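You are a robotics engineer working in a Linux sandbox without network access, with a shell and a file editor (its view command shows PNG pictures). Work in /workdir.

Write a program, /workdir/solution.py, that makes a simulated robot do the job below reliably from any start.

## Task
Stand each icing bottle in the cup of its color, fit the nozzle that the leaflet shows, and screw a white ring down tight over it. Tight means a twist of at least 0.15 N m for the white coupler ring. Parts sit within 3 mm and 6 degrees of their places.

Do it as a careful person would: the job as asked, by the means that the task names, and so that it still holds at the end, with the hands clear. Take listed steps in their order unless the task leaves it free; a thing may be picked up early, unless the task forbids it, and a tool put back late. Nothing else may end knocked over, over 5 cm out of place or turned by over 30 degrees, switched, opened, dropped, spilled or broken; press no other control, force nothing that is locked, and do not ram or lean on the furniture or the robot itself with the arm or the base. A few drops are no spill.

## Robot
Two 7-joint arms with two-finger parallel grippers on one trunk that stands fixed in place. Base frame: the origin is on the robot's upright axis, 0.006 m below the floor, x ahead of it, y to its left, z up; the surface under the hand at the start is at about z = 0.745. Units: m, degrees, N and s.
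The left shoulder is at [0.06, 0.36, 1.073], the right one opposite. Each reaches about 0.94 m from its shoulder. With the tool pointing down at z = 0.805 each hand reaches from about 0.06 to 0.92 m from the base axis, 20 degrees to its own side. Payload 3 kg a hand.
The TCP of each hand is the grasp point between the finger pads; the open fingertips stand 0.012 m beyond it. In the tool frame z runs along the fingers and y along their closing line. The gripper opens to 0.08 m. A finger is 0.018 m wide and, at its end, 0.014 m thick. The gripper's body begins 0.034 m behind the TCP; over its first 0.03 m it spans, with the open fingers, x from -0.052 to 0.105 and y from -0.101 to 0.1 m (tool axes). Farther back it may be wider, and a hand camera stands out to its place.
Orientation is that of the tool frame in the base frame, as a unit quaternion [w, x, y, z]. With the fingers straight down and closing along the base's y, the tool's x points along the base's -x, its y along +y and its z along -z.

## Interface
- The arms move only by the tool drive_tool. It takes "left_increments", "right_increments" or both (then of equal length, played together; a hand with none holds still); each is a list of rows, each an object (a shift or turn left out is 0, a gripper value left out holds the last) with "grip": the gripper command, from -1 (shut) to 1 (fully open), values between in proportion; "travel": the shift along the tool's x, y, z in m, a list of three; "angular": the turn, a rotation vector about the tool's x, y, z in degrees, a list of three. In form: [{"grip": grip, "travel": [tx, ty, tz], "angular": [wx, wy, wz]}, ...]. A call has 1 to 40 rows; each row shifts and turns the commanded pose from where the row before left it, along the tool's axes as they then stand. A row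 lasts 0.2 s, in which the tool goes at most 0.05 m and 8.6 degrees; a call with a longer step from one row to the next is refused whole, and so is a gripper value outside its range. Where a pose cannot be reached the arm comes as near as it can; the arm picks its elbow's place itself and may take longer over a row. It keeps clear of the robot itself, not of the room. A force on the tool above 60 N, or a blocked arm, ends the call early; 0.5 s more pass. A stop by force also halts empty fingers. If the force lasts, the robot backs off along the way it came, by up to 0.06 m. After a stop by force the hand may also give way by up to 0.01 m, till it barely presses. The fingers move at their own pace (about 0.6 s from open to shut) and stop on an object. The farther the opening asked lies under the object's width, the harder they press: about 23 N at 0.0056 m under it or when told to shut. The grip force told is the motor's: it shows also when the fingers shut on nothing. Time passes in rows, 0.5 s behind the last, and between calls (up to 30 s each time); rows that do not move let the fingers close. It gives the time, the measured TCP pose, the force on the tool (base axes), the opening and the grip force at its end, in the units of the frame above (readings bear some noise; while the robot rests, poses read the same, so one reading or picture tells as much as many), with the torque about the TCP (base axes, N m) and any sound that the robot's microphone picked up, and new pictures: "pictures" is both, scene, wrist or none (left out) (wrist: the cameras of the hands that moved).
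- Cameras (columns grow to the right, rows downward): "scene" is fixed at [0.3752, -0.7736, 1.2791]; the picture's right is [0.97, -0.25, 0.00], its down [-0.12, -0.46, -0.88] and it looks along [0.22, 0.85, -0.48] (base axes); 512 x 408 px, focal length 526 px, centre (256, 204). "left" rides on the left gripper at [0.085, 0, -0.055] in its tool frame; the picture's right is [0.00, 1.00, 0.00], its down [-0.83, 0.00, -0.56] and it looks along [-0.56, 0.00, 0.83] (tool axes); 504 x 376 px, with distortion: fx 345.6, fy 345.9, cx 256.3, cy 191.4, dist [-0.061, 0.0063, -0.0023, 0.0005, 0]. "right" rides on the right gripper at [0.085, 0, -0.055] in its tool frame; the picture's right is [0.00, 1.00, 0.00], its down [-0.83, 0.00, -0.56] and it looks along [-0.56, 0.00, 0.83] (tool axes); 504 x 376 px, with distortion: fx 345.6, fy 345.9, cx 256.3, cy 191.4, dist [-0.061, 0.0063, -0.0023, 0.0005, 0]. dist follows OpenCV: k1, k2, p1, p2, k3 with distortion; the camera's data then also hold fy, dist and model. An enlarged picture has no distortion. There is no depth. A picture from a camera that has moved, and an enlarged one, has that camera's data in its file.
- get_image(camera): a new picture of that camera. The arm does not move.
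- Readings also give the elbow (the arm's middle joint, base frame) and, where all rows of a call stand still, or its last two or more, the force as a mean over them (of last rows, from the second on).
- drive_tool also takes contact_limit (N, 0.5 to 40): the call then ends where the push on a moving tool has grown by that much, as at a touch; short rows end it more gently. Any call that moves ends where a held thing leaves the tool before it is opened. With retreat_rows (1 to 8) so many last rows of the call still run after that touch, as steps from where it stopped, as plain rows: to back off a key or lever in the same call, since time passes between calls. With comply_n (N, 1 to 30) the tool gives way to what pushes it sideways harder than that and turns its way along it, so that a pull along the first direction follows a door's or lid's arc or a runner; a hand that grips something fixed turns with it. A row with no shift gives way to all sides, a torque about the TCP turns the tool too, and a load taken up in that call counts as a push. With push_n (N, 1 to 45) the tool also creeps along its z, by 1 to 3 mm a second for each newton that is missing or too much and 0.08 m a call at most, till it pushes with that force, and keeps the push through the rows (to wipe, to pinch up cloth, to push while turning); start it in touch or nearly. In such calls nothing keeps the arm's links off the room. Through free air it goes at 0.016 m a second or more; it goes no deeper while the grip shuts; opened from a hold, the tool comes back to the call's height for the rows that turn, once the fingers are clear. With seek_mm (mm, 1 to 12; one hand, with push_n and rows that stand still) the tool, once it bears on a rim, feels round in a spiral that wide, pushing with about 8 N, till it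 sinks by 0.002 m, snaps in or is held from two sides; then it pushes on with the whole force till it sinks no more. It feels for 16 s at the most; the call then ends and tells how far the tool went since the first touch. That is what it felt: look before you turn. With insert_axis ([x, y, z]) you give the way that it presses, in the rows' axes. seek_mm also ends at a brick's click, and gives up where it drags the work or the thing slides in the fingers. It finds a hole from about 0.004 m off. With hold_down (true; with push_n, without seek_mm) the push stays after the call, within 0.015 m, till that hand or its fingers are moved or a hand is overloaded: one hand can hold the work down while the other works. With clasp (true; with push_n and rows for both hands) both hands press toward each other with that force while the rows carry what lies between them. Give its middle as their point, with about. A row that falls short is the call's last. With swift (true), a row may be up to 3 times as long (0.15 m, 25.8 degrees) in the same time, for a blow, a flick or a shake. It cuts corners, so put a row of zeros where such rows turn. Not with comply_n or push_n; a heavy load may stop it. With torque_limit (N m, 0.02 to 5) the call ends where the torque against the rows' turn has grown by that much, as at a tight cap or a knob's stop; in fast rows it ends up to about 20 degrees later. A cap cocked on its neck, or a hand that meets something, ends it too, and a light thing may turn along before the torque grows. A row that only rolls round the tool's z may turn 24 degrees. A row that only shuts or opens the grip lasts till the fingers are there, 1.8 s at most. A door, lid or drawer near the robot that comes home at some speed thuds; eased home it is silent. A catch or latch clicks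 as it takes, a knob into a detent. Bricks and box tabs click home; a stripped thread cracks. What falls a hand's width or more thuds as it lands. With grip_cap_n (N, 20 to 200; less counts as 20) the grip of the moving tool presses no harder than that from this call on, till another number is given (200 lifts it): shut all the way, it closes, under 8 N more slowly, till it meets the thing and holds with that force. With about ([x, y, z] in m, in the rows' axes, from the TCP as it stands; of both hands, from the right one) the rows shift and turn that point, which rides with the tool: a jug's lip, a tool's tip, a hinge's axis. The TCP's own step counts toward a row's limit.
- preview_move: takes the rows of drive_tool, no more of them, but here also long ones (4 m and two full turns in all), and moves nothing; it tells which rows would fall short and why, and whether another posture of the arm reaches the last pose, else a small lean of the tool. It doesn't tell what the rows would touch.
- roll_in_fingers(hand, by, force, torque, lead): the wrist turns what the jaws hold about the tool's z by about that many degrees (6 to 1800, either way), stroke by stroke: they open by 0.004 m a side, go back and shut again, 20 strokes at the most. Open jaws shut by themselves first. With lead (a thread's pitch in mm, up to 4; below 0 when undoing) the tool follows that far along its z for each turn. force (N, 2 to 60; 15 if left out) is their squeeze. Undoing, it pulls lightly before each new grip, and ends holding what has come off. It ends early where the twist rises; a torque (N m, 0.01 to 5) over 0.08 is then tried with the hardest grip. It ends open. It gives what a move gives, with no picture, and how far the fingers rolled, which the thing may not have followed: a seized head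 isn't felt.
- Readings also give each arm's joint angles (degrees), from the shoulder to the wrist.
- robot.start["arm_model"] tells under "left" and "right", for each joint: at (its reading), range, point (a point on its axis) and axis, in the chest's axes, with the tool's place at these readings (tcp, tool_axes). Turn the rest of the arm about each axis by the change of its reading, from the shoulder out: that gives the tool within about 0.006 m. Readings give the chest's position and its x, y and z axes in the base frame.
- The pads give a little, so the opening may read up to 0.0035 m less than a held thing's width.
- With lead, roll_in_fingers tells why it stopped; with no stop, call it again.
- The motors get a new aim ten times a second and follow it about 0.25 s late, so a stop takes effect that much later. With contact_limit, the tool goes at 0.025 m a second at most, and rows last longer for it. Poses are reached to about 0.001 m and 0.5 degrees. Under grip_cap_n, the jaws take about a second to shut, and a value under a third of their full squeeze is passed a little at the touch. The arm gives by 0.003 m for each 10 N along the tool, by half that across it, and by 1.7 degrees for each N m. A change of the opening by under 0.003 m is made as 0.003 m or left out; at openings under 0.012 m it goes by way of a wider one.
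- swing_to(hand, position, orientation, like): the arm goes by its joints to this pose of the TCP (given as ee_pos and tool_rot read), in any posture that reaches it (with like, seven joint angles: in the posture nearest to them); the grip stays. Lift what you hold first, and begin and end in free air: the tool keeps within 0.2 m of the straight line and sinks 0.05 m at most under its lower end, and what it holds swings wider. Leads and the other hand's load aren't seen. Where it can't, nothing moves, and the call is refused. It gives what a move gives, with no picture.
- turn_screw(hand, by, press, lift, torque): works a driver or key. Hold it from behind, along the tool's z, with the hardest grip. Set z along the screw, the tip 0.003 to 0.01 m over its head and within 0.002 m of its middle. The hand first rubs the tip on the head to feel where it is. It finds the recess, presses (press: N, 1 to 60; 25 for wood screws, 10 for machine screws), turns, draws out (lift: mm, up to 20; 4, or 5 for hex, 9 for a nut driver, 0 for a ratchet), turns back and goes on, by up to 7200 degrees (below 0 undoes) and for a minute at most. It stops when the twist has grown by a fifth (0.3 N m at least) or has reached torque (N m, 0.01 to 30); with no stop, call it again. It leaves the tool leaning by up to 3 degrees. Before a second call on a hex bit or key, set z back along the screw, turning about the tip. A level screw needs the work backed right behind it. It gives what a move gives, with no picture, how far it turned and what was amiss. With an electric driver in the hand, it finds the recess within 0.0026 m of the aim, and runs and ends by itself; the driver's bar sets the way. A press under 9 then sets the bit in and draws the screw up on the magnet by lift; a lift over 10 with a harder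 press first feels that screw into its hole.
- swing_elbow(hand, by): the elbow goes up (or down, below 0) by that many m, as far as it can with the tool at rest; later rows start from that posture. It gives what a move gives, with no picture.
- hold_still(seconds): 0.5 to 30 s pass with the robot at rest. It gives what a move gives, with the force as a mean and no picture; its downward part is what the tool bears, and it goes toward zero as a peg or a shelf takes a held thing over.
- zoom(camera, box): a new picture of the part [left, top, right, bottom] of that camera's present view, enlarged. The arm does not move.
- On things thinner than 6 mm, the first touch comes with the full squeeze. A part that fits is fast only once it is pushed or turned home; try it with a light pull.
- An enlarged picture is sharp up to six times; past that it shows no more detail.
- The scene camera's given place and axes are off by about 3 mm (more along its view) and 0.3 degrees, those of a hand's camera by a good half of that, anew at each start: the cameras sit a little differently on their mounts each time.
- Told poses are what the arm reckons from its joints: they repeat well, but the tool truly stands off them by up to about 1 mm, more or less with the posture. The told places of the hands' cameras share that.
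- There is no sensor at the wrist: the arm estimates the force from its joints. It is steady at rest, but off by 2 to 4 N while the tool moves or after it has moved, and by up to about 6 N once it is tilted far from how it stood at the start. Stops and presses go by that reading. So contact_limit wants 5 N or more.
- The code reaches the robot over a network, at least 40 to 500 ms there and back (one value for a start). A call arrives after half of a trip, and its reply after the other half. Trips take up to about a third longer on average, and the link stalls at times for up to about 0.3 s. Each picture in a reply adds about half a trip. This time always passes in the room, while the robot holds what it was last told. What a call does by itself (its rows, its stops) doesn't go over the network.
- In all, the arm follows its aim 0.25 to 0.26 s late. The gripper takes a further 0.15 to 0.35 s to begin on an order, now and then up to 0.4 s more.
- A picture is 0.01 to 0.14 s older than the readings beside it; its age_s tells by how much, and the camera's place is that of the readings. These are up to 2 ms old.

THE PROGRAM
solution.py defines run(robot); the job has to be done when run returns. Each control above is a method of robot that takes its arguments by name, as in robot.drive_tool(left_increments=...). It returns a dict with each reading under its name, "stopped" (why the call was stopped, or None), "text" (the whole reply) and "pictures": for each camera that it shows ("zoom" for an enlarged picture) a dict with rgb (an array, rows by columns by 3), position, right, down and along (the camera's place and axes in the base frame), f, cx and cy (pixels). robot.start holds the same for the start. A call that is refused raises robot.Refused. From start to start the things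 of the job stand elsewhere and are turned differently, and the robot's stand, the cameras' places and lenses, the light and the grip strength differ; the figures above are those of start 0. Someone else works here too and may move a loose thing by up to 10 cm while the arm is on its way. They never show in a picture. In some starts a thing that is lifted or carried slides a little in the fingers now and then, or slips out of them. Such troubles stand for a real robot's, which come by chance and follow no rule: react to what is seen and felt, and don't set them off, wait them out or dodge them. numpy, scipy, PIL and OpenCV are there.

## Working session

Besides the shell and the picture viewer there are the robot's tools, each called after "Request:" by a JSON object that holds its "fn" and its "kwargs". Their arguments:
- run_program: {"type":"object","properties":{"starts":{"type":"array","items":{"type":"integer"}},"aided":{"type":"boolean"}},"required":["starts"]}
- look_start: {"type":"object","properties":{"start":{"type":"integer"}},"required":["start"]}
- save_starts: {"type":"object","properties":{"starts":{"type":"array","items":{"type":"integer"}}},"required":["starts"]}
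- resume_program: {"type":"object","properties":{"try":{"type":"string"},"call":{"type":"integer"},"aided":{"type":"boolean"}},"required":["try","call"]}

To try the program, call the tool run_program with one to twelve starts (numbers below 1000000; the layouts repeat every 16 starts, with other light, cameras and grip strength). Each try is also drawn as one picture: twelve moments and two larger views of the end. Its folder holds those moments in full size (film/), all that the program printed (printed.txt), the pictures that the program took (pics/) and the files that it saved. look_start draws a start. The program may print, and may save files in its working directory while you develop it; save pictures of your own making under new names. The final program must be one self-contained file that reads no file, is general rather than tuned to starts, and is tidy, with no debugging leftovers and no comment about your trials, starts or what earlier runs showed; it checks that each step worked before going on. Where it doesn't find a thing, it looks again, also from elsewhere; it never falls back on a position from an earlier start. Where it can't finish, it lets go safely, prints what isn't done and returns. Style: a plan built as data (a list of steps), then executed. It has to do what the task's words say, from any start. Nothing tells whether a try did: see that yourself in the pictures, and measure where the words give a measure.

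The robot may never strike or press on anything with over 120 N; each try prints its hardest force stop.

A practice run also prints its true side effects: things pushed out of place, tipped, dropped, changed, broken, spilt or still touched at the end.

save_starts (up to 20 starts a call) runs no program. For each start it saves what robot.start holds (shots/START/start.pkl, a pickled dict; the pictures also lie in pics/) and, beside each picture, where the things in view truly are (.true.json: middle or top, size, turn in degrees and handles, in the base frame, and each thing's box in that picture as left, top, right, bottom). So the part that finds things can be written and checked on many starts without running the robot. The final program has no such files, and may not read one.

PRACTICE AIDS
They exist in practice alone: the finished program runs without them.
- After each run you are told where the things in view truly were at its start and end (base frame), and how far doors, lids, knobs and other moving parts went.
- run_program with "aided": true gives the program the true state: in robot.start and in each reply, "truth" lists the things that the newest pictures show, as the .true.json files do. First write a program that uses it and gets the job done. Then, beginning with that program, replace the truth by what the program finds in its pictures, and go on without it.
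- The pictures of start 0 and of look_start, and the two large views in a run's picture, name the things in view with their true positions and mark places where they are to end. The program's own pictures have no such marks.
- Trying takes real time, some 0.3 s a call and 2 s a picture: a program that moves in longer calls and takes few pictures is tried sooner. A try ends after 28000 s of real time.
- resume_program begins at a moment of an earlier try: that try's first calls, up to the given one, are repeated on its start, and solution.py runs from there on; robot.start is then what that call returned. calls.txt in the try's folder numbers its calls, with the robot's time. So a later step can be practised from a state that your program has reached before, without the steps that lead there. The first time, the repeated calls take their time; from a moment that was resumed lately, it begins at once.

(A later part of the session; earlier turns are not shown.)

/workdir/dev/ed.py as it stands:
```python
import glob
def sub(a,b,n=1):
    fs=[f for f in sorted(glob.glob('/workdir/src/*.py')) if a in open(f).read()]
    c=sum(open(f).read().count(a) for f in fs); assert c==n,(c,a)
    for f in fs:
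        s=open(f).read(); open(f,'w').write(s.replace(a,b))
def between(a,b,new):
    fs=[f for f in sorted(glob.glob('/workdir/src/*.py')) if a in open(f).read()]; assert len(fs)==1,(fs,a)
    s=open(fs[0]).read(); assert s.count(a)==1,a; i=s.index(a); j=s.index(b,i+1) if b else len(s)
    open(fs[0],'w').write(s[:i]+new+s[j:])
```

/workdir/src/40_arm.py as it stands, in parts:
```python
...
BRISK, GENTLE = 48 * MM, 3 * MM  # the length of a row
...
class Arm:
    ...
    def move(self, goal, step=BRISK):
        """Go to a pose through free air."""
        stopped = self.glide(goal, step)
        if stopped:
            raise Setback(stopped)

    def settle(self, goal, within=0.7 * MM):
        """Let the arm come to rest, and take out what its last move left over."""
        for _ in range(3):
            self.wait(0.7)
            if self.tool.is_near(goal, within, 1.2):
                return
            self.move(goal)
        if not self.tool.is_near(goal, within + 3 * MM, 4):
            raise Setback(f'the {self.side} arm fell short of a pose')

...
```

```bash
cd /workdir; sed -n 420,605p src/50_job.py
```

```text
                return
        raise Setback('the leaflet could not be read')

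    def take_stock(self):
        """Make sure of all the parts, and note those that the bottles in their cups would wall in."""
        scene = self.scene
        self.inspect(np.mean([cup.middle for cup in scene.cups.values()], 0))
        self.verify(list(scene.parts))
        with suppress(DeadEnd):
            self.search(lambda: [colour for kind in SHAPES for colour in scene.missing(kind)])
        finished = copy(scene)
        finished.parts = [Thing(shape, scene.scale, Pose(cup.station(SEATS[shape.name]), np.eye(3)))
                          for cup in scene.cups.values() for shape in (BOTTLE, NOZZLES['gold'], RING)]
        self.walled_in = [part for part in scene.parts if part.kind != 'bottle'
                          and not Transfer(finished, self.arms, part).picking_up(within=DETOUR + 2.5)]
        self.stock_taken = True

    def stack(self, icing):
        """The cup of this colour and the parts that are known to sit on it, from the bottom up."""
        parts = itertools.takewhile(lambda part: part in self.scene.parts, self.fitted[icing])
        return [self.scene.cups[icing], *parts]

    def is_fitted(self, kind, icing):
        return self.scene and len(self.stack(icing)) > KINDS.index(kind)

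    def is_tight(self, icing):
        return icing in self.tight

    def loose(self):
        return [part for part in self.scene.parts if not any(part in self.stack(icing) for icing in ICINGS)]

    def in_the_way(self):
        """Nozzles and rings that the bottles yet to come would stand on or wall in."""
        cups = [self.scene.cups[icing] for icing in ICINGS if not self.is_fitted('bottle', icing)]
        return [part for cup in cups for part in self.loose() if part.kind != 'bottle'
                and (norm(part.middle - cup.middle) < 0.06 or part in self.walled_in)]

    def clear_caddy(self):
        """Move one such part to the free table; whatever comes of it, stock has to be taken anew."""
        self.stock_taken = False
        for part in self.in_the_way():
            if not self.examine(part) or self.carry(part):
                return
        raise DeadEnd('there is no room to take what is in the way')

    def carry(self, part, seat=None, support=None):
        """Move a part toward its seat, or first a neighbour that blocks it; tells whether either moved."""
        hold = Transfer(self.scene, self.arms, part, seat).picking_up()
        if hold:
            self.pick_up(part, hold)
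            self.set_down(seat, support)
            return True
        for other in sorted(self.loose(), key=lambda other: norm(other.middle - part.middle))[1:4]:
            without = copy(self.scene)
            without.parts = [kept for kept in self.scene.parts if kept is not other]
            if other in self.scene.parts and Transfer(without, self.arms, part).picking_up():
                hold = self.examine(other) and Transfer(self.scene, self.arms, other).picking_up()
                if hold:
                    self.pick_up(other, hold)
                    self.set_down()
                    return True
        return False

    def fit(self, kind, icing):
        """Bring a part onto its seat, or one stage nearer to it."""
        colour = {'bottle': icing, 'nozzle': self.nozzle_for.get(icing), 'ring': 'white'}[kind]
        below = self.stack(icing)
        support = below[kind != 'bottle']

        def candidates():
            return sorted((part for part in self.loose() if part.colour == colour),
                          key=lambda part: norm((part.middle - support.middle)[:2]))

        def on_seat():
            for part in candidates():
                off = part.pose.pos - support.station(SEATS[kind])
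                if norm(off[:2]) < PLAY and -12 * MM < off[2] < 4 * MM and part.tilt < 6:
                    return part
            return None

        blocking = [other for other in self.loose()
                    if other.colour != colour and norm((other.middle - support.middle)[:2]) < 0.035]
        if blocking and not on_seat():
            if self.examine(blocking[0]) and not self.carry(blocking[0]):
                raise DeadEnd(f'the {blocking[0]} is in the way')
            return
        self.search(lambda: [] if candidates() else [colour])
        part = candidates()[0]
        if self.examine(part) and self.stack(icing) == below and not on_seat():
            seat = replace(part, pose=Pose(support.station(SEATS[kind]), np.eye(3)))
            if not self.carry(part, seat, support):
                raise DeadEnd(f'there is no room to take the {part}')
        part = on_seat()
        if part and self.stack(icing) == below:
            part.seated, part.pose = True, part.placed(part.middle, np.eye(3)).pose
            self.fitted[icing] = below[1:] + [part]

    def tighten(self, icing):
        """Screw the ring down with the fingertips on its top, which makes the stack one piece."""
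        _, bottle, nozzle, ring = self.stack(icing)
        arm = min(self.arms,
                  key=lambda arm: arm.strain(arm.upright(over(ring))) + self.remoteness(arm, ring.middle))
        bottle.fast = nozzle.fast = ring.fast = True
        if arm is not self.arm:
            self.inspect(ring.middle, arm)
        self.use(arm)
        hover = arm.upright(over(ring) + HOVER * Z, -STROKE / 2)
        self.travel(hover)
        arm.grip(32.5 * MM * ring.scale)
        arm.settle(hover, 1.2 * MM)
        arm.feel(hover.shifted(-HOVER * Z), 5 * MM)
        try:
            run_down(arm, ring)
            twist = wrench(arm, ring)
        finally:
            arm.grip(0.05)
            arm.back_off()
        self.inspect(ring.middle, arm)
        print(f'the ring on the {icing} bottle took {twist:.2f} N m')
        if ring.pose.pos[2] > bottle.station(SEATS['ring'] - RING_RUN)[2] + 2.5 * MM:
            bottle.fast = nozzle.fast = ring.fast = ring.seated = False
            self.fitted[icing].remove(ring)
            raise Setback('the ring did not go down its thread')
        if twist < 1.2 * TIGHT:
            raise Setback('the ring may not be tight yet')
        self.tight.add(icing)


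Step = namedtuple('Step', 'name action done needs tries')


def make_plan(job):
    """The steps in their order; each names the steps that have to be done before it."""
    look, read = 'look over the table', 'read the leaflet'
    names = {'bottle': 'stand the {} bottle in its cup', 'nozzle': 'fit the nozzle on the {} bottle',
             'ring': 'put a ring on the {} bottle', 'screw': 'screw the ring on the {} bottle tight'}

    def fitting(kind, icing, *needs):
        return Step(names[kind].format(icing), partial(job.fit, kind, icing),
                    partial(job.is_fitted, kind, icing), [need.format(icing) for need in needs], 8)

    plan = [Step(look, job.survey, lambda: job.scene, [], 2),
            Step(read, job.read_leaflet, lambda: job.nozzle_for, [look], 1),
            Step('find all the parts', job.take_stock, lambda: job.stock_taken, [look], 10),
            Step('clear the caddy', job.clear_caddy, lambda: job.scene and not job.in_the_way(), [look], 10)]
    plan += [fitting('bottle', icing, look) for icing in ICINGS]
    plan += [fitting('nozzle', icing, names['bottle'], read) for icing in ICINGS]
    for icing in ICINGS:
        plan += [fitting('ring', icing, names['nozzle']),
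                 Step(names['screw'].format(icing), partial(job.tighten, icing),
                      partial(job.is_tight, icing), [names['ring'].format(icing)], 2)]
    return plan


def run(robot):
    """Work at the first step that is open and can be taken, till there is none;
    then go through the plan again for the steps that were given up."""
    job = Job(robot)
    plan = make_plan(job)

    def attempt(name, action):
        """Tells the setback, if there was one; pictures that make no sense count as one."""
        try:
            action()
        except (Setback, robot.Refused, ValueError, IndexError, cv2.error) as setback:
            print(f'{name}: {setback}')
            return setback
        return None

    def undone():
        return [step.name for step in plan if not step.done()]

    def next_step(tries):
        return next((step for step in plan if step.name in undone() and tries[step.name] < step.tries
                     and not set(step.needs) & set(undone())), None)

    for _ in range(3):
        tries = Counter()
        while step := next_step(tries):
            setback = attempt(step.name, step.action)
            tries[step.name] += step.tries if isinstance(setback, DeadEnd) else 1
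            if setback:
                attempt('empty the hand', job.recover)
    for arm in job.arms:
        attempt('clear the hands', partial(job.park, arm))
    print('Not done: ' + '; '.join(undone()) if undone() else 'All done.')
```

```bash
cd /workdir; cat dev/raw.sh; dev/raw.sh 061_start218 50 90 | cut -c1-200
```

```text
#!/bin/bash
awk -v a=$2 -v b=$3 '$1>=a && $1<=b' /workdir/runs/$1/log.txt | sed 's/  */ /g; s/ j \[.*\] ey [-0-9.]*//; s/stops so far[^|]*|\?//; s/; the commanded.*//' | cut -d' ' -f1-3,5- | cut -c1-170
 50 104.3 pic 22
 51 109.4 drive r 18 [0.6707, -0.1151, 0.8571] F [-1.7, -0.2, -0.2] Tz -0.07 w 0.08 g 0.1 
 52 109.4 pic 23
 52 109.4 seen 23 green cup [ 664.3 -112.3 752.6] t0 m0.62 d [-0.1 0.2 0. ]
 52 109.4 seen 23 yellow cup [650.4 -27.4 752.6] t0 m0.61 d [-0.2 0.3 0. ]
 52 109.4 seen 23 gold nozzle [ 685.9 -193. 762.8] t14 m0.74 err[ 0.9 0. -0.2]/14 d [-0.4 0.4 0.1]
 52 109.4 seen 23 silver nozzle [ 655.9 -106.9 763.3] t0 m0.57 err[ 0.9 0.1 -0.7]/0 d [ 0.1 -0.1 -1. ]
 52 109.4 PICK silver nozzle right cost 7.46 pitch 0 lean 0 twist -82 open 42 at [ 655.9 -106.9 783.1] tilt 0
 53 119.0 drive r 1 [0.6552, -0.1077, 0.8592] F [-1.0, -0.8, 0.9] Tz -0.03 w 0.08 g 0.0 
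 54 120.1 drive r 1 [0.6563, -0.1061, 0.8396] F [-1.4, -1.0, 0.4] Tz -0.16 w 0.08 g 0.0 
 55 122.5 drive r 1 [0.6562, -0.1065, 0.8388] F [-1.0, -1.2, 0.1] Tz -0.2 w 0.0419 g 0.0 
 56 124.1 hold_ r 0 [0.6562, -0.1065, 0.8388] F [-1.3, -1.1, 0.1] Tz -0.2 w 0.0419 g 0.0 
 57 124.1 pic 24
 58 128.0 drive r 12 cl [0.6557, -0.1063, 0.7826] F [-1.2, -0.5, 0.9] Tz 0.09 w 0.0419 g 0.0 
 59 129.6 hold_ r 0 [0.6556, -0.1062, 0.7828] F [-1.3, -0.7, 0.9] Tz 0.1 w 0.0419 g 0.0 
 60 131.9 drive r 1 [0.6556, -0.1062, 0.7848] F [-3.3, -0.9, 3.3] Tz -0.02 w 0.0146 g 17.6 
 61 133.8 drive r 2 [0.6558, -0.1061, 0.7892] F [-0.7, -1.1, 1.1] Tz -0.02 w 0.0122 g 16.8 
 62 135.3 drive r 1 [0.6555, -0.106, 0.788] F [-0.7, -0.6, -0.2] Tz 0.06 w 0.0211 g 0.1 
 63 136.9 hold_ r 0 [0.6556, -0.1059, 0.7881] F [-0.8, -0.7, -0.2] Tz 0.04 w 0.0211 g 0.1 
 64 138.1 drive r 1 [0.6562, -0.1074, 0.7835] F [-2.0, -1.4, 0.5] Tz 0.03 w 0.0211 g 0.2 
 65 139.7 hold_ r 0 [0.6561, -0.1075, 0.7832] F [-1.7, -1.4, 0.2] Tz 0.01 w 0.0211 g 0.0 
 66 141.0 drive r 1 [0.6561, -0.1074, 0.7835] F [-1.5, -1.4, 0.8] Tz -0.02 w 0.0165 g 0.4 
 67 142.9 hold_ r 0 [0.6561, -0.1074, 0.7835] F [-1.3, -1.4, 1.0] Tz -0.02 w 0.0163 g 0.6 
 68 144.2 drive r 1 [0.6561, -0.1074, 0.7834] F [-1.4, -1.7, 0.3] Tz -0.02 w 0.0214 g 0.1 
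 69 145.9 hold_ r 0 [0.6561, -0.1074, 0.7835] F [-1.5, -1.6, 0.2] Tz -0.02 w 0.0214 g 0.0 
 70 147.6 drive r 1 [0.6561, -0.1074, 0.7836] F [-1.7, -2.1, 0.5] Tz -0.03 w 0.0157 g 9.2 
 71 149.5 hold_ r 0 [0.6561, -0.1074, 0.7836] F [-1.8, -1.9, 0.5] Tz -0.02 w 0.0155 g 8.6 
 71 149.5 PINCH True 8.6
 72 149.5 pic 25
 72 149.5 inhand0 silver nozzle m0.59 d [-0. -1.5] size 0.989 true off [-0.8 -0. -1. ] tilt 0
 72 149.5 PUT right cost 3.01 pitch 0 lean 0 twist -77 open 42 at [ 536.1 -104.1 780.1] tilt 0
 73 152.1 drive r 1 [0.6559, -0.1072, 0.8284] F [-1.9, -1.3, -0.1] Tz -0.11 w 0.0152 g 0.0 
 74 153.6 drive r 3 [0.5358, -0.1049, 0.8278] F [0.1, -0.3, 0.1] Tz -0.13 w 0.0152 g 0.1 
 75 155.7 drive r 6 cl [0.5366, -0.1045, 0.8021] F [-1.4, -0.8, 1.1] Tz 0.05 w 0.0152 g 0.0 
 76 156.9 drive r 1 [0.5352, -0.1038, 0.802] F [-0.8, -1.1, -0.3] Tz 0.04 w 0.0152 g 0.0 
 77 158.6 drive r 4 cl [0.5367, -0.1037, 0.7846] F [-1.4, -1.0, 1.0] Tz 0.11 w 0.0152 g 0.1 
 78 160.3 hold_ r 0 [0.5368, -0.1036, 0.784] F [-0.4, -0.3, 1.3] Tz 0.06 w 0.0152 g 0.0 
 79 161.3 drive r 1 [0.5361, -0.1045, 0.7842] F [-1.4, -0.6, 1.0] Tz 0.1 w 0.0152 g 0.0 
 80 163.0 hold_ r 0 [0.536, -0.1043, 0.7842] F [-0.7, -1.1, 1.3] Tz 0.09 w 0.0152 g 0.1 
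 81 164.9 drive r 5 cl [0.5363, -0.1039, 0.7722] F [-1.7, -1.4, 0.9] Tz -0.04 w 0.0152 g 0.0 
 82 166.8 hold_ r 0 [0.5364, -0.104, 0.7722] F [-1.6, -1.1, 0.5] Tz -0.04 w 0.0152 g 0.0 
 83 168.3 drive r 1 [0.5364, -0.104, 0.7722] F [-1.7, -0.9, 0.7] Tz -0.05 w 0.0352 g 0.1 
 83 168.3 SETBACK the silver nozzle slipped out of the fingers
 83 168.3 SAY clear the caddy: the silver nozzle slipped out of the fingers
 83 168.3 == recover
 84 171.2 hold_ r 0 [0.5364, -0.104, 0.7722] F [-1.5, -1.0, 0.8] Tz -0.04 w 0.0352 g 0.1 
 84 171.2 == take_stock
 85 172.6 drive r 2 [0.5369, -0.1041, 0.8588] F [-0.4, -0.1, -1.5] Tz 0.06 w 0.0352 g 0.0 
 86 174.3 drive r 4 [0.6839, -0.0464, 0.8783] F [-1.4, -1.4, -0.6] Tz -0.14 w 0.0352 g 0.0 
 87 174.3 pic 26
 88 179.5 drive r 18 [0.6117, -0.0274, 0.8791] F [-0.2, -1.5, -0.5] Tz -0.04 w 0.0352 g 0.0 
 89 179.5 pic 27
 89 179.5 seen 27 green cup [ 664.5 -112.8 752.6] t0 m0.57 d [ 0.2 -0.4 0. ]
 89 179.5 seen 27 yellow cup [650.8 -28.1 752.6] t0 m0.62 d [ 0.4 -0.6 0. ]
 89 179.5 NEW 27 silver nozzle [ 656.6 -106.1 764.2] t0 m0.59 err[ 0.6 -0.1 0.2]/0
 90 182.4 drive r 4 [0.6715, -0.1842, 0.8554] F [-1.2, -0.2, 0.4] Tz -0.1 w 0.0352 g 0.1 
```

```bash
cd /workdir; dev/raw.sh 061_start250 50 82 | cut -c1-200; grep -n "PINCH\|SETBACK" runs/061_start250/log.txt | head -20
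```

```text
 50 83.5 drive r 18 [0.6653, -0.1921, 0.8558] F [0.2, 0.2, 0.6] Tz 0.12 w 0.08 g 0.1 
 51 83.5 pic 21
 51 83.5 ZOOMED gold nozzle [ 681.4 -191.7 761.6] t17 m0.76 err[-0.6 0.3 -1.4]/17
 51 83.5 seen 21 gold nozzle [ 681.4 -191.7 761.6] t17 m0.76 err[-0.6 0.3 -1.4]/17 d [ 0.3 0.4 -0.4]
 52 85.1 drive r 2 [0.6386, -0.1072, 0.8557] F [0.2, 0.3, 0.7] Tz 0.0 w 0.08 g 0.2 
 53 85.1 pic 22
 54 89.8 drive r 18 [0.6693, -0.1146, 0.8558] F [-0.3, 0.0, 0.5] Tz 0.12 w 0.08 g 0.0 
 55 89.8 pic 23
 55 89.8 seen 23 yellow cup [650.1 -27.8 751.6] t0 m0.61 d [0.2 0.2 0. ]
 55 89.8 seen 23 green cup [ 663.7 -112.5 751.6] t0 m0.60 d [0.1 0.4 0. ]
 55 89.8 seen 23 gold nozzle [ 680.9 -192.1 762. ] t16 m0.72 err[-1.1 -0.1 -1. ]/17 d [-0.5 -0.5 0.4]
 55 89.8 seen 23 silver nozzle [ 655.3 -107.5 762.8] t0 m0.56 err[ 0.3 -0.5 -1.2]/0 d [ 0.4 -0.5 -0.1]
 55 89.8 walled ['silver nozzle']
 55 89.8 == clear_caddy
 56 101.2 drive r 1 [0.6689, -0.1153, 0.8569] F [0.1, 1.3, 0.4] Tz 0.01 w 0.08 g 0.1 
 57 101.2 pic 24
 58 105.9 drive r 18 [0.6395, -0.1075, 0.8564] F [0.5, 1.2, 1.2] Tz 0.08 w 0.08 g 0.0 
 59 105.9 pic 25
 59 105.9 seen 25 yellow cup [650.1 -27.5 751.6] t0 m0.60 d [-0. 0.3 0. ]
 59 105.9 seen 25 green cup [ 663.6 -112.3 751.6] t0 m0.58 d [-0.1 0.2 0. ]
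 59 105.9 seen 25 gold nozzle [ 680.9 -192. 761.9] t16 m0.72 err[-1.1 0. -1.1]/17 d [ 0. 0.1 -0.1]
 59 105.9 seen 25 silver nozzle [ 655.2 -107.1 762.8] t0 m0.54 err[ 0.2 -0.1 -1.2]/0 d [-0. 0.3 -0.1]
 59 105.9 PICK silver nozzle right cost 7.39 pitch 0 lean 0 twist 68 open 45 at [ 655.2 -107.1 778.4] tilt 0
 60 114.9 drive r 1 [0.6545, -0.1064, 0.8581] F [1.0, 0.2, 1.3] Tz -0.02 w 0.08 g 0.0 
 61 116.0 drive r 1 [0.6558, -0.1081, 0.8338] F [0.4, 1.0, 0.5] Tz 0.09 w 0.08 g 0.0 
 62 118.7 drive r 1 [0.6557, -0.108, 0.8338] F [0.5, 1.2, 0.7] Tz 0.09 w 0.0449 g 0.2 
 63 120.1 hold_ r 0 [0.6557, -0.108, 0.8338] F [0.6, 1.1, 0.5] Tz 0.09 w 0.0449 g 0.0 
 64 120.1 pic 26
 65 123.6 drive r 12 cl [0.6545, -0.1065, 0.7787] F [0.7, 0.7, 1.7] Tz 0.13 w 0.0449 g 0.1 
 66 125.0 hold_ r 0 [0.6545, -0.1065, 0.7789] F [0.8, 0.5, 1.6] Tz 0.14 w 0.0449 g 0.1 
 67 126.0 drive r 1 [0.6551, -0.1071, 0.7778] F [-0.4, 0.7, 1.2] Tz 0.07 w 0.0449 g 0.0 
 68 127.4 hold_ r 0 [0.6552, -0.1071, 0.7779] F [-0.3, 0.5, 0.9] Tz 0.07 w 0.0449 g 0.1 
 69 130.5 drive r 1 [0.6559, -0.107, 0.7812] F [1.8, 0.2, 4.4] Tz -0.05 w 0.0168 g 22.1 
 70 132.2 drive r 2 [0.656, -0.1071, 0.786] F [-0.3, 1.1, 6.7] Tz 0.06 w 0.0137 g 16.8 
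 71 134.4 drive r 1 [0.6561, -0.1072, 0.7889] F [0.0, -0.2, 0.0] Tz 0.15 w 0.0238 g 0.1 
 72 135.8 hold_ r 0 [0.6561, -0.1072, 0.789] F [-0.1, -0.1, 0.2] Tz 0.16 w 0.0238 g 0.1 
 73 137.0 drive r 1 [0.6541, -0.1062, 0.7769] F [-1.6, 0.4, 2.7] Tz 0.03 w 0.0238 g 0.0 !!  stopped in row 1 (right hand): the force on the tool passed its limit at 60 N 
 73 137.0 SETBACK stopped in row 1 (right hand): the force on the tool passed its limit at 60 N (the readings are from after the stop)
 73 137.0 SAY clear the caddy: stopped in row 1 (right hand): the force on the tool passed its limit at 60 N (the readings are from after the stop)
 73 137.0 == recover
 74 139.7 hold_ r 0 [0.6542, -0.1062, 0.7769] F [-1.1, 0.8, 1.3] Tz 0.03 w 0.0238 g 0.0 !! 
 74 139.7 == take_stock
 75 141.1 drive r 2 [0.6545, -0.1073, 0.8575] F [0.1, 0.2, 0.7] Tz -0.03 w 0.0238 g 0.0 !! 
 76 142.9 drive r 2 [0.6124, -0.0285, 0.8771] F [-0.1, 0.7, 1.4] Tz -0.01 w 0.0238 g 0.0 !! 
 77 142.9 pic 27
 78 148.4 drive r 18 [0.6827, -0.0463, 0.8776] F [-0.5, 1.2, 1.4] Tz 0.18 w 0.0238 g 0.2 !! 
 79 148.4 pic 28
 79 148.4 seen 28 pink cup [636.4 57.3 751.6] t0 m0.56 d [-0.1 0.4 0. ]
 79 148.4 seen 28 yellow cup [649.9 -28. 751.6] t0 m0.58 d [-0.2 -0.5 0. ]
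 79 148.4 seen 28 green cup [ 663.2 -112.8 751.6] t0 m0.58 d [-0.4 -0.5 0. ]
 79 148.4 seen 28 silver nozzle [ 655.2 -106.4 762.9] t0 m0.59 err[-0.8 -0.4 -1.1]/0 d [0. 0.7 0.1]
 80 151.3 drive r 4 [0.6947, -0.1989, 0.856] F [0.0, 1.1, 1.0] Tz 0.06 w 0.0238 g 0.0 !! 
 81 151.3 pic 29
 82 156.7 drive r 18 [0.6649, -0.1932, 0.8563] F [0.8, -0.4, 1.1] Tz 0.03 w 0.0238 g 0.2 !! 
113:  73  137.0    31   SETBACK stopped in row 1 (right hand): the force on the tool passed its limit at 60 N (the readings are from after the stop); the commanded pose is now the measured one
162: 105  207.3    50   PINCH True 30.9
175: 115  220.9    50   SETBACK the silver nozzle slipped out of the fingers
232: 156  300.8    68   PINCH True 5.4
```

```bash
cd /workdir; cat src/10_shapes.py | sed -n 1,179p; cat src/15_gripper.py
```

```text
# -------------------------------------------------------------------------- shapes

class Solid:
    """A solid of revolution about z, at its nominal size.

    outer and inner list (radius, height) in mm from the base up; a third entry marks a
    circle that shows as an edge even where it is no part of the silhouette.  coat gives
    the heights between which the outside has the colour that the thing is named for.
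    """

    def __init__(self, name, coat, outer, inner=()):
        self.name = name
        corners = list(outer) + list(inner[::-1] or [(0, outer[-1][1]), (0, 0)])
        self.corners = np.array([c[:2] for c in corners]) * MM
        self.marked = np.array([len(c) > 2 for c in corners])
        self.outer = self.corners[:len(outer)]
        self.inner = self.corners[len(outer):][::-1]
        self.radius, self.height = self.corners.max(0)
        self.reach = np.hypot(self.radius, self.height / 2)
        self.sides = np.roll(self.corners, -1, 0) - self.corners
        self.normals = unit(self.sides[:, ::-1] * [1, -1])
        self.skin = np.concatenate([
            self.circle(*(corner + share * side), 2.5 * MM)[0]
            for corner, side in zip(self.corners, self.sides)
            for share in spaced(0, 1, 2.5 * MM / norm(side))[:-1]])
        self.coat = np.concatenate([self.circle(self.radius_at(z), z, 2.5 * MM)[0]
                                    for z in spaced(*coat, 2.5) * MM])

    @staticmethod
    def circle(radius, height, step):
        """Points of a circle about z, and their outward directions."""
        a = np.linspace(0, 2 * np.pi, int(2 * np.pi * radius / step) + 1, endpoint=False)
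        out = np.stack([np.cos(a), np.sin(a), 0 * a], -1)
        return radius * out + height * Z, out

    def radius_at(self, height):
        return np.interp(height, self.outer[:, 1], self.outer[:, 0])

    def droop(self, axes):
        """How far the lowest point lies below the middle, for each direction of the axis."""
        r, z = self.corners.T
        return (norm(axes[..., :2])[..., None] * r - axes[..., 2:] * (z - self.height / 2)).max(-1)

    def contains(self, points, slack=0.25 * MM):
        r, z = np.hypot(points[..., 0], points[..., 1]), points[..., 2]
        return ((z > slack) & (z < self.height - slack)
                & (r < self.radius_at(z) - slack)
                & (r > np.interp(z, self.inner[:, 1], self.inner[:, 0]) + slack))

    def hides(self, points, eye):
        """Which of the points the solid screens from the eye."""
        rays = unit(eye - points)
        gap = self.height / 2 * Z - points
        nearest = np.sum(gap * rays, -1)
        close = norm(gap - nearest[:, None] * rays) < self.reach
        along = nearest[close, None] + np.linspace(-self.reach, self.reach, 40)
        probes = points[close, None] + along[..., None] * rays[close, None]
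        close[close] = (self.contains(probes) & (along > 0)).any(1)
        return close

    def outline(self, eye, step):
        """Points and tangents of the edges that an eye at this place sees."""
        points, tangents = [], []
        bearing, off_axis = np.arctan2(eye[1], eye[0]), np.hypot(eye[0], eye[1])
        for i, ((r, z), (nr, nz), side) in enumerate(zip(self.corners, self.normals, self.sides)):
            rim, out = self.circle(r, z, step)
            sight = np.stack([np.sum((eye - rim) * out, -1), eye[2] - rim[:, 2]], -1)
            before, after = sight @ self.normals[i - 1] > 0, sight @ self.normals[i] > 0
            convex = self.normals[i - 1] @ side < 0
            shown = (before | after if convex else before & after) if self.marked[i] \
                else (before != after) & convex
            shown &= r > 0
            points.append(rim[shown])
            tangents.append(out[shown][:, [1, 0, 2]] * [-1, 1, 0])
            graze = nr * r + nz * (z - eye[2])
            if nr > 0 and abs(graze) < nr * off_axis:
                stations = (r, z) + np.arange(step / 2, norm(side), step)[:, None] * unit(side)
                for a in bearing + np.arccos(graze / (nr * off_axis)) * np.array([-1, 1]):
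                    plane = np.array([[np.cos(a), np.sin(a), 0], Z])
                    points.append(stations @ plane)
                    tangents.append(np.tile(unit(side) @ plane, (len(stations), 1)))
        points, tangents = np.concatenate(points), np.concatenate(tangents)
        seen = ~self.hides(points, eye)
        return points[seen], tangents[seen]


class Wire:
    """Straight edges, given by their ends in mm, that are always in sight."""
    height = 0.0

    def __init__(self, segments):
        self.segments = np.array(segments) * MM
        self.reach = norm(self.segments).max()

    def outline(self, eye, step):
        runs = [(a + np.arange(step / 2, norm(b - a), step)[:, None] * unit(b - a), unit(b - a))
                for a, b in self.segments]
        return (np.concatenate([points for points, _ in runs]),
                np.concatenate([np.tile(way, (len(points), 1)) for points, way in runs]))


def nozzle_solid(tip, mouth):
    return Solid('nozzle', (5, 32), [(15.1, 0), (15.1, 1.2), (12.9, 1.21), (12.9, 12), (tip, 42)],
                 [(12, 0, 'edge'), (11, 11), (1, 13), (1, 41.99), mouth])


BOTTLE = Solid('bottle', (20, 59),
               [(23.5, 0), (25, 2), (25, 55.5), (14.9, 63.3, 'edge'), (15.6, 66),
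                (15.7, 76.3), (9.55, 76.31), (9.55, 82.5), (8, 86.2), (6.8, 86.3, 'edge')])
RING = Solid('ring', (2, 15), [(20.85, 0, 'edge'), (20.85, 16, 'edge')],
             [(16.4, 0, 'edge'), (16.4, 13), (13.4, 13.01, 'edge'), (13.4, 16, 'edge')])
CUP = Solid('cup', (8, 15), [(26.3, 0), (26.31, 5.99), (31, 6, 'edge'), (31, 17, 'edge'), (30.6, 19.5)],
            [(26.2, 0, 'edge'), (26.2, 17, 'edge'), (28.4, 19.5)])
NOZZLES = {'blue': nozzle_solid(5.8, (4.5, 42)),
           'gold': nozzle_solid(6.8, (5.5, 42, 'edge')),
           'silver': nozzle_solid(4.4, (3.6, 42, 'edge'))}
ICINGS = ('pink', 'yellow', 'green')
SHAPES = {'bottle': dict.fromkeys(ICINGS, BOTTLE), 'ring': {'white': RING}, 'nozzle': NOZZLES}


@dataclass(eq=False)
class Thing:
    """A shape at a size and a place."""
    shape: object
    scale: float
    pose: Pose
    colour: str = ''
    match: float = 0.0    # how well the pictures bore that out
    seated: bool = False  # it has been put in its place, and so stands upright
    fast: bool = False    # it cannot leave its place

    def __str__(self):
        return f'{self.colour} {self.shape.name}'

    @property
    def kind(self):
        return self.shape.name

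    @property
    def middle(self):
        return self.station(self.shape.height / 2)

    @property
    def tilt(self):
        return angle(self.pose.axis, Z)

    @property
    def bottom(self):
        return self.middle[2] - self.shape.droop(self.pose.axis) * self.scale

    @property
    def skin(self):
        return self.pose.world(self.shape.skin * self.scale)

    def station(self, height):
        """The point of the axis at this nominal height."""
        return self.pose.pos + self.pose.axis * height * self.scale

    def placed(self, middle, rot):
        return replace(self, pose=Pose(middle - rot[:, 2] * self.shape.height * self.scale / 2, rot))

    def overlaps(self, other):
        """Whether both could be sightings of the same thing."""
        return self.kind == other.kind and norm(self.middle - other.middle) < 15 * MM

    def nominal(self, points):
        return self.pose.local(points) / self.scale

    def contains(self, points, slack):
        return self.shape.contains(self.nominal(points), slack)

    def hides(self, points, eye):
        return self.shape.hides(self.nominal(points), self.nominal(eye))

    def outline(self, eye, step):
        points, tangents = self.shape.outline(self.nominal(eye), step)
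        return self.pose.world(points * self.scale), tangents @ self.pose.rot.T


# ------------------------------------------------------------------------- gripper

FINGERTIP = 12 * MM  # how far the fingertips stand beyond the tool's centre point
PALM = 34 * MM       # and how far behind it the gripper's body begins
AMPLE = 20 * MM      # a gap that is wide enough to pass at speed

# Rounded boxes in the tool frame, in mm: low corner, high corner, rounding.
# A finger's y counts from the face of its pad.
FINGER = np.array([(-9, 0, -8, 9, 14.5, 12, 0), (-10, 4, -15, 10, 20, -8, 0),
                   (-10.5, 4, -34, 10.5, 26.5, -15, 0)])
BODY = np.array([(-22, -102, -60, 22, 102, -34, 0), (-32, -102, -105, 32, 102, -60, 0),
                 (-52, -35, -83, -28, 35, -45, 0), (94, -4, -67, 94, 4, -67, 19),
                 (30, -8, -100, 90, 8, -70, 0), (0, 0, -170, 0, 0, -135, 52),
                 (0, 0, -250, 0, 0, -200, 65)])
FINGER_EDGES = np.array([((8.0, 13.0, 10.2), (8.0, 0.5, 10.1)), ((8.5, 9.25, 8.2), (8.5, 9.2, -5.05)),
                         ((8.5, 14.15, 7.9), (8.5, 14.25, -5.05)), ((8.5, 7.7, -5.75), (-8.3, 8.25, -5.25)),
                         ((8.9, 15.55, -6.0), (9.5, 18.1, -10.85))])


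class Gripper:
    """The room that a gripper takes up at some opening, or as each finger closes from there by some way."""

    def __init__(self, opening, closing=0):
        self.opening = opening
        boxes = np.concatenate([FINGER, FINGER, BODY]) * MM
        self.is_finger = np.arange(len(boxes)) < 2 * len(FINGER)
        boxes[self.is_finger, 1] -= closing
        self.centres = (boxes[:, :3] + boxes[:, 3:6]) / 2
        self.halves = (boxes[:, 3:6] - boxes[:, :3]) / 2
        self.rounding = boxes[:, 6]
        self.centres[self.is_finger, 1] += opening / 2
        self.centres[:len(FINGER), 1] *= -1

    def gaps(self, tool, points):
        """Distance from each box to the nearest of the points, up to AMPLE."""
        points = np.float32(tool.rot.T) @ points.T - np.float32(tool.pos @ tool.rot)[:, None]
        x, y, z = points
        points = points[:, (abs(x) < 0.14) & (abs(y) < 0.13) & (z < FINGERTIP + AMPLE)]
        gaps = []
        for centre, half, rounding in zip(self.centres, self.halves, self.rounding):
            beside = points[:, abs(points[2] - centre[2]) < half[2] + rounding + AMPLE]
            beyond = np.maximum(abs(beside - centre[:, None]) - half[:, None], 0)
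            gaps.append(min(np.sqrt((beyond ** 2).sum(0).min(initial=1)) - rounding, AMPLE))
        return np.array(gaps)

    def lows(self, tool):
        """Height of the lowest point of each box."""
        return tool.world(self.centres)[:, 2] - self.halves @ abs(tool.rot[2]) - self.rounding

    def finger_corners(self, tool):
        corners = self.centres[:, None] + self.halves[:, None] * lattice(*[(-1, 1)] * 3)
        return tool.world(corners[self.is_finger])

    def finger_edges(self):
        edges = FINGER_EDGES + self.opening / 2 / MM * Y
        return Wire(np.concatenate([edges, edges * [1, -1, 1]]))
```

```bash
cd /workdir/dev; python - <<'E'
from ed import *
sub("""                return
            self.move(goal)
        if not self.tool.is_near""", """                return
            self.move(goal, GENTLE)
        if not self.tool.is_near""")
E
cd ..; grep -n "settle(" src/*.py; cat src/00_head.py; cat dev/build.sh
```

```text
src/40_arm.py:122:    def settle(self, goal, within=0.7 * MM):
src/40_arm.py:162:            self.settle(tool)
src/50_job.py:156:        arm.settle(hover, 1.2 * MM)
src/50_job.py:165:        arm.settle(hold.tool, 1 * MM)
src/50_job.py:239:            arm.settle(near)
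src/50_job.py:316:        arm.settle(arm.upright(self.spot, twist))
src/50_job.py:379:    arm.settle(arm.upright(over(ring), -STROKE / 2))
src/50_job.py:529:        arm.settle(hover, 1.2 * MM)
"""Icing set: stand each bottle in its cup, fit its nozzle, screw a ring down tight.

All parts are solids of revolution.  They are found, in any pose, by matching their
outlines to the edges in several pictures of the hand cameras.  The job is a list of
steps (see make_plan); each step looks before it acts, checks what came of it, and is
taken up again if a part was moved, slid in the fingers or fell.

Lengths are in metres and angles in degrees, unless a table of sizes says millimetres.
"""
import itertools
from collections import Counter, namedtuple
from contextlib import suppress
from copy import copy
from dataclasses import dataclass, replace
from functools import partial

import cv2
import numpy as np
from scipy import ndimage
from scipy.spatial import cKDTree
from scipy.spatial.transform import Rotation

MM = 0.001
X, Y, Z = np.eye(3)
DOWN = np.diag([-1.0, 1.0, -1.0])  # tool axes with the fingers straight down


# ------------------------------------------------------------------------ geometry

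def norm(v):
    return np.linalg.norm(v, axis=-1)


def unit(v):
    return v / np.maximum(norm(v), 1e-12)[..., None]


def turn(axis, degrees):
    return Rotation.from_rotvec(np.radians(degrees) * np.asarray(axis)).as_matrix()


def angle(a, b):
    return np.degrees(np.arctan2(norm(np.cross(a, b)), np.sum(a * b, axis=-1)))


def angle_about(a, b, axis):
    return np.degrees(np.arctan2(np.cross(a, b) @ axis, a @ b))


def swing(a, b):
    """The smallest rotation that takes direction a to direction b."""
    return turn(unit(np.cross(a, b + [1e-9, 2e-9, 0])), angle(a, b))


def wrap(degrees):
    return (degrees + 180) % 360 - 180


def lattice(*ranges):
    """All points whose coordinates come from the given ranges."""
    return np.stack(np.meshgrid(*ranges, indexing='ij'), -1).reshape(-1, len(ranges))


def spaced(low, high, step):
    return np.linspace(low, high, int(np.ceil((high - low) / step)) + 1)


class Pose(namedtuple('Pose', 'pos rot')):
    """A frame: its origin, and its axes as the columns of a matrix."""

    @property
    def axis(self):
        return self.rot[:, 2]

    def world(self, points):
        return points @ self.rot.T + self.pos

    def local(self, points):
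        return (points - self.pos) @ self.rot

    def inverse(self):
        return Pose(-self.pos @ self.rot, self.rot.T)

    def shifted(self, by):
        return Pose(self.pos + by, self.rot)

    def is_near(self, other, distance, degrees):
        return norm(self.pos - other.pos) < distance and angle(self.rot.T, other.rot.T).max() < degrees

    def __matmul__(self, other):
        return Pose(self.world(other.pos), self.rot @ other.rot)


#!/bin/bash
cd /workdir
if [ "$1" = final ]; then cat src/*.py > solution.py; else cat src/*.py dev/tail.py $@ > solution.py; fi
python -c "import solution" && python -m pyflakes solution.py 2>/dev/null
```

```bash
cd /workdir; cat src/45_planner.py
```

```text
# ------------------------------------------------------------------------ planning

PAD = 7 * MM     # where the pads bear on a part, beyond the tool's centre point
HEADINGS = range(0, 360, 15)
LEAN = 60        # the most that the tool leans
DETOUR = 3       # the cost of going by way of the table
PITCHES = {way * pitch for way in (1, -1)
           for pitch in (0, 12, 24, 35, 42, 48, 54, 60, 70, 85, 100, 120, 126, 132, 140, 150, 179)}
RIGHTING = {'bottle': 18, 'nozzle': 27, 'ring': 35}  # let go at this tilt, a part falls on its foot
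RISES = {'bottle': (0, 4), 'nozzle': (0, 5, 12, 18, 22, 26), 'ring': (0, -3, 4, -7)}  # of the grasp, in mm

# A way to hold a part where it is or is to be: the tool's pose, and the opening to come and go with.
Hold = namedtuple('Hold', 'cost arm part tool opening')


def grasp_of(part, pitch, rise):
    """The tool's pose in a part's frame, pitched about the line on which the fingers close."""
    usual = {'bottle': part.shape.height * part.scale + 3 * MM - PALM - PAD, 'ring': 11 * MM, 'nozzle': 0}
    corner = (FINGERTIP - PAD) * np.cos(np.radians(pitch)) + 9 * MM * abs(np.sin(np.radians(pitch)))
    rot = turn(Y, pitch) @ DOWN
    return Pose((max(usual[part.kind], corner + 2.7 * MM) + rise) * Z - PAD * rot[:, 2], rot)


def width_at(part, tool):
    """How thick a part is between the fingertips."""
    lowest = part.nominal(tool.world(FINGERTIP * Z + 9 * MM * np.array([X, -X])))[:, 2].min()
    return 2 * part.scale * part.shape.radius_at(max(lowest, 3 * MM))


class Room:
    """Finds routes and viewpoints that keep clear of all that the scene holds now."""

    def __init__(self, scene, without=()):
        self.scene, self.things = scene, scene.things(without)
        self.points = np.float32(np.concatenate([scene.fixed.data] + [thing.skin for thing in self.things]))
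        self.tree = cKDTree(self.points)

    def distances(self, points):
        to_things, _ = self.tree.query(points, distance_upper_bound=0.1)
        return np.minimum(to_things, points[:, 2] - self.scene.table)

    def crowding(self, arm, gripper, tool):
        """Near 0 with room all round the hand, more near things and infinite where it would touch."""
        least = np.where(gripper.is_finger, 1 * MM, 2.5 * MM)
        over_table = gripper.lows(tool) - self.scene.table - least
        if over_table.min() < 0 or self.distances(np.array(arm.posture(tool)[:2])).min() < 0.08:
            return np.inf
        slack = np.append(gripper.gaps(tool, self.points) - least, over_table[~gripper.is_finger].min())
        return np.inf if slack.min() < 0 else np.sum(np.maximum(1 - slack / (10 * MM), 0) ** 2)

    def screened(self, point, eye):
        """The share of the sight lines to around a point that other things block."""
        points = point + lattice(*[(-8 * MM, 8 * MM)] * 3)
        screens = [thing for thing in self.things if 0.02 < norm((thing.middle - point)[:2]) < 0.2]
        return np.any([screen.hides(points, eye) for screen in screens + [self.scene.leaflet]], 0).mean()

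    def route(self, arm, goal, load=None):
        """Up, across and down, no higher than needed.  load is a held part's skin in the tool's frame."""
        gripper, table = Gripper(arm.opening), self.scene.table

        def clear(tool):
            return (gripper.gaps(tool, self.points).min() >= AMPLE
                    and gripper.lows(tool).min() > table + AMPLE
                    and (load is None or self.distances(tool.world(load)).min() > AMPLE))

        lowest = table + 0.12 if load is None else max(table + 0.04, arm.tool.pos[2])
        for height in lowest + np.arange(0, 0.3, 0.015):
            start, end = (pose.shifted(max(height - pose.pos[2], 0) * Z) for pose in (arm.tool, goal))
            if clear(end) and all(map(clear, arm.way(start, end, AMPLE))):
                break
        return [corner for corner, other in ((start, arm.tool), (end, goal))
                if norm(corner.pos - other.pos) > 3 * MM] + [goal]

    def viewpoints(self, arm, point, distance, count, headings):
        """Tool poses from which the camera sees a point well, each from another side."""
        gripper, options = Gripper(0.08), []
        for heading, slope, farther in itertools.product(headings, (56, 44, 68, 34), (0, 0.04, 0.1)):
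            rot = turn(Z, heading) @ turn(Y, slope - 56) @ DOWN
            tool = Pose(point - rot @ arm.camera.world((distance + farther) * Z), rot)
            cost = arm.strain(tool) + abs(slope - 56) / 40 + 8 * farther
            if cost < np.inf and gripper.lows(tool).min() > self.scene.table + 0.1:
                options.append((cost + arm.winding(tool), heading, tool))
        chosen = {}
        for blocked, apart in itertools.product((0.1, 0.5, 1.1), (280 / count, 100, 50)):
            for _, heading, tool in sorted(options, key=lambda option: option[0]):
                if (len(chosen) < count and all(abs(wrap(heading - other)) > apart for other in chosen)
                        and self.crowding(arm, gripper, tool) == 0
                        and self.screened(point, tool.world(arm.camera.pos)) < blocked):
                    chosen[heading] = tool
        return list(chosen.values())


class Transfer(Room):
    """Chooses how to take a part and put it on its seat, or else on the table on the way to a target."""

    def __init__(self, scene, arms, part, seat=None, target=None):
        super().__init__(scene, [part])
        self.arms, self.part, self.seat = arms, part, seat
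        self.target = (seat or part).middle if target is None else target
        self.spots = {}

    def best_hold(self, arm, parts, grasp):
        """The best among several poses of one part to hold it in, or None."""
        best = None
        for part in parts:
            tool = part.pose @ grasp
            way = [tool.shifted(-share * HOVER * tool.axis) for share in (0, 0.2, 0.5, 1)]
            cost = max(arm.strain(way[0]), arm.strain(way[-1])) + arm.winding(tool)
            cost += sum(tool.is_near(failed, 8 * MM, 25) for failed in self.scene.botched)
            if cost >= (best.cost if best else np.inf):
                continue
            for margin in (13 * MM, 8 * MM, 4.5 * MM):
                gripper = Gripper(min(width_at(part, tool) + 2 * margin, 0.08), closing=margin)
                total = cost + self.crowding(arm, gripper, tool) + (13 - margin / MM) ** 2 / 80
                if total < (best.cost if best else np.inf):
                    total += 2 * self.screened(part.middle, way[-1].world(arm.camera.pos))
                if total < (best.cost if best else np.inf) \
                        and all(self.crowding(arm, gripper, pose) < np.inf for pose in way[1:]):
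                    best = Hold(total, arm, part, tool, gripper.opening)
        return best

    def free_spots(self, arm):
        """Bare places in front of the caddy, from which one hand can go on to the target."""
        scene = self.scene
        spots = np.insert(scene.spots[::23], 2, scene.table + 0.02, 1)
        tall = self.points[:, 2] > scene.table + (0.01 if self.part.kind == 'bottle' else 0.05)
        spots = spots[(spots[:, 0] > scene.spots[:, 0].min() + 0.12)
                      & (spots[:, 0] < min(cup.middle[0] for cup in scene.cups.values()) - 0.02)
                      & (cKDTree([cup.middle for cup in scene.cups.values()]).query(spots)[0] > 0.11)
                      & (cKDTree(self.points[::3, :2]).query(spots[:, :2])[0] > 0.05)
                      & (cKDTree(self.points[tall][::3, :2]).query(spots[:, :2])[0] > 0.075)]
        nearest = min(self.arms, key=lambda hand: norm(hand.shoulder - self.target))
        onward = arm if arm.strain(arm.upright(self.target)) < 0.7 else nearest
        costs = [sum(hand.strain(hand.upright(spot)) for hand in {arm, onward})
                 + 2 * norm(spot - self.part.middle) + norm(spot - self.target) for spot in spots]
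        chosen = []
        for index in np.argsort(costs):
            if costs[index] < np.inf and all(norm(spots[index] - spot) > 0.06 for spot in chosen):
                chosen.append(spots[index])
        return chosen[:8]

    def setting_down(self, arm, grasp):
        """How to set the part down from this grasp, or None.  On the table it is to stand, or to
        lean so little that it falls on its foot, or at least to lie with its top toward the robot."""
        part, pitch = self.part, angle_about(-Z, grasp.axis, Y)
        headings = [turn(Z, heading) for heading in HEADINGS]
        if self.seat and abs(pitch) < 10:
            hold = self.best_hold(arm, [part.placed(self.seat.middle, rot) for rot in headings], grasp)
            if hold:
                return hold
        if arm not in self.spots:
            self.spots[arm] = self.free_spots(arm)
        for tilt, spot in itertools.product((0, 10, RIGHTING[part.kind], 90, 180), self.spots[arm]):
            if tilt < part.tilt + 30 and abs(abs(pitch) - tilt) <= LEAN:
                tipped = turn(Y, -np.copysign(tilt, pitch))
                middle = np.append(spot[:2], self.scene.table + part.scale * part.shape.droop(tipped[:, 2]))
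                poses = [part.placed(middle, rot @ tipped) for rot in headings]
                hold = self.best_hold(arm, [p for p in poses if tilt != 90 or p.pose.axis[0] < -0.6], grasp)
                if hold:
                    return hold._replace(cost=hold.cost + DETOUR + (tilt / 25) ** 2)
        return None

    def picking_up(self, within=np.inf):
        """How to take the part so that it can be set down well, within this cost; or None."""
        part, (x, y, _) = self.part, self.part.pose.axis
        frame = turn(Z, np.degrees(np.arctan2(y, x))) @ turn(Y, part.tilt)
        poses = [part.placed(part.middle, frame @ turn(Z, heading)) for heading in HEADINGS]
        options = sorted((abs(pitch) / 30 + abs(rise) / 6, pitch, rise) for pitch in PITCHES
                         for rise in RISES[part.kind] if abs(abs(pitch) - part.tilt) <= LEAN)
        best = None
        for (cost, pitch, rise), arm in itertools.product(options, self.arms):
            budget = (best.cost if best else within) - cost
            least = DETOUR if pitch or not self.seat else 0
            grasp = grasp_of(part, pitch, rise * MM)
            start = least < budget and self.best_hold(arm, poses, grasp)
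            end = start and start.cost + least < budget and self.setting_down(arm, grasp)
            if end and start.cost + end.cost < budget:
                best = start._replace(cost=cost + start.cost + end.cost)
        return best
```

```bash
cd /workdir; dev/build.sh final; wc solution.py; awk 'length>110' solution.py | wc -l; grep -n "open(\|log\|truth\|start 0\|trial" solution.py | head; md5sum solution.py
```

```text
 1923 11179 92820 solution.py
0
456:# Colours, as log(red / green) + 1j * log(blue / green).
462:    red, green, blue = np.moveaxis(np.log(rgb + 10), -1, 0)
648:    """Points that fill the parallelogram spanned by two vectors."""
9dda591517513cf5ce2d7fb8fcfa038e  solution.py
```

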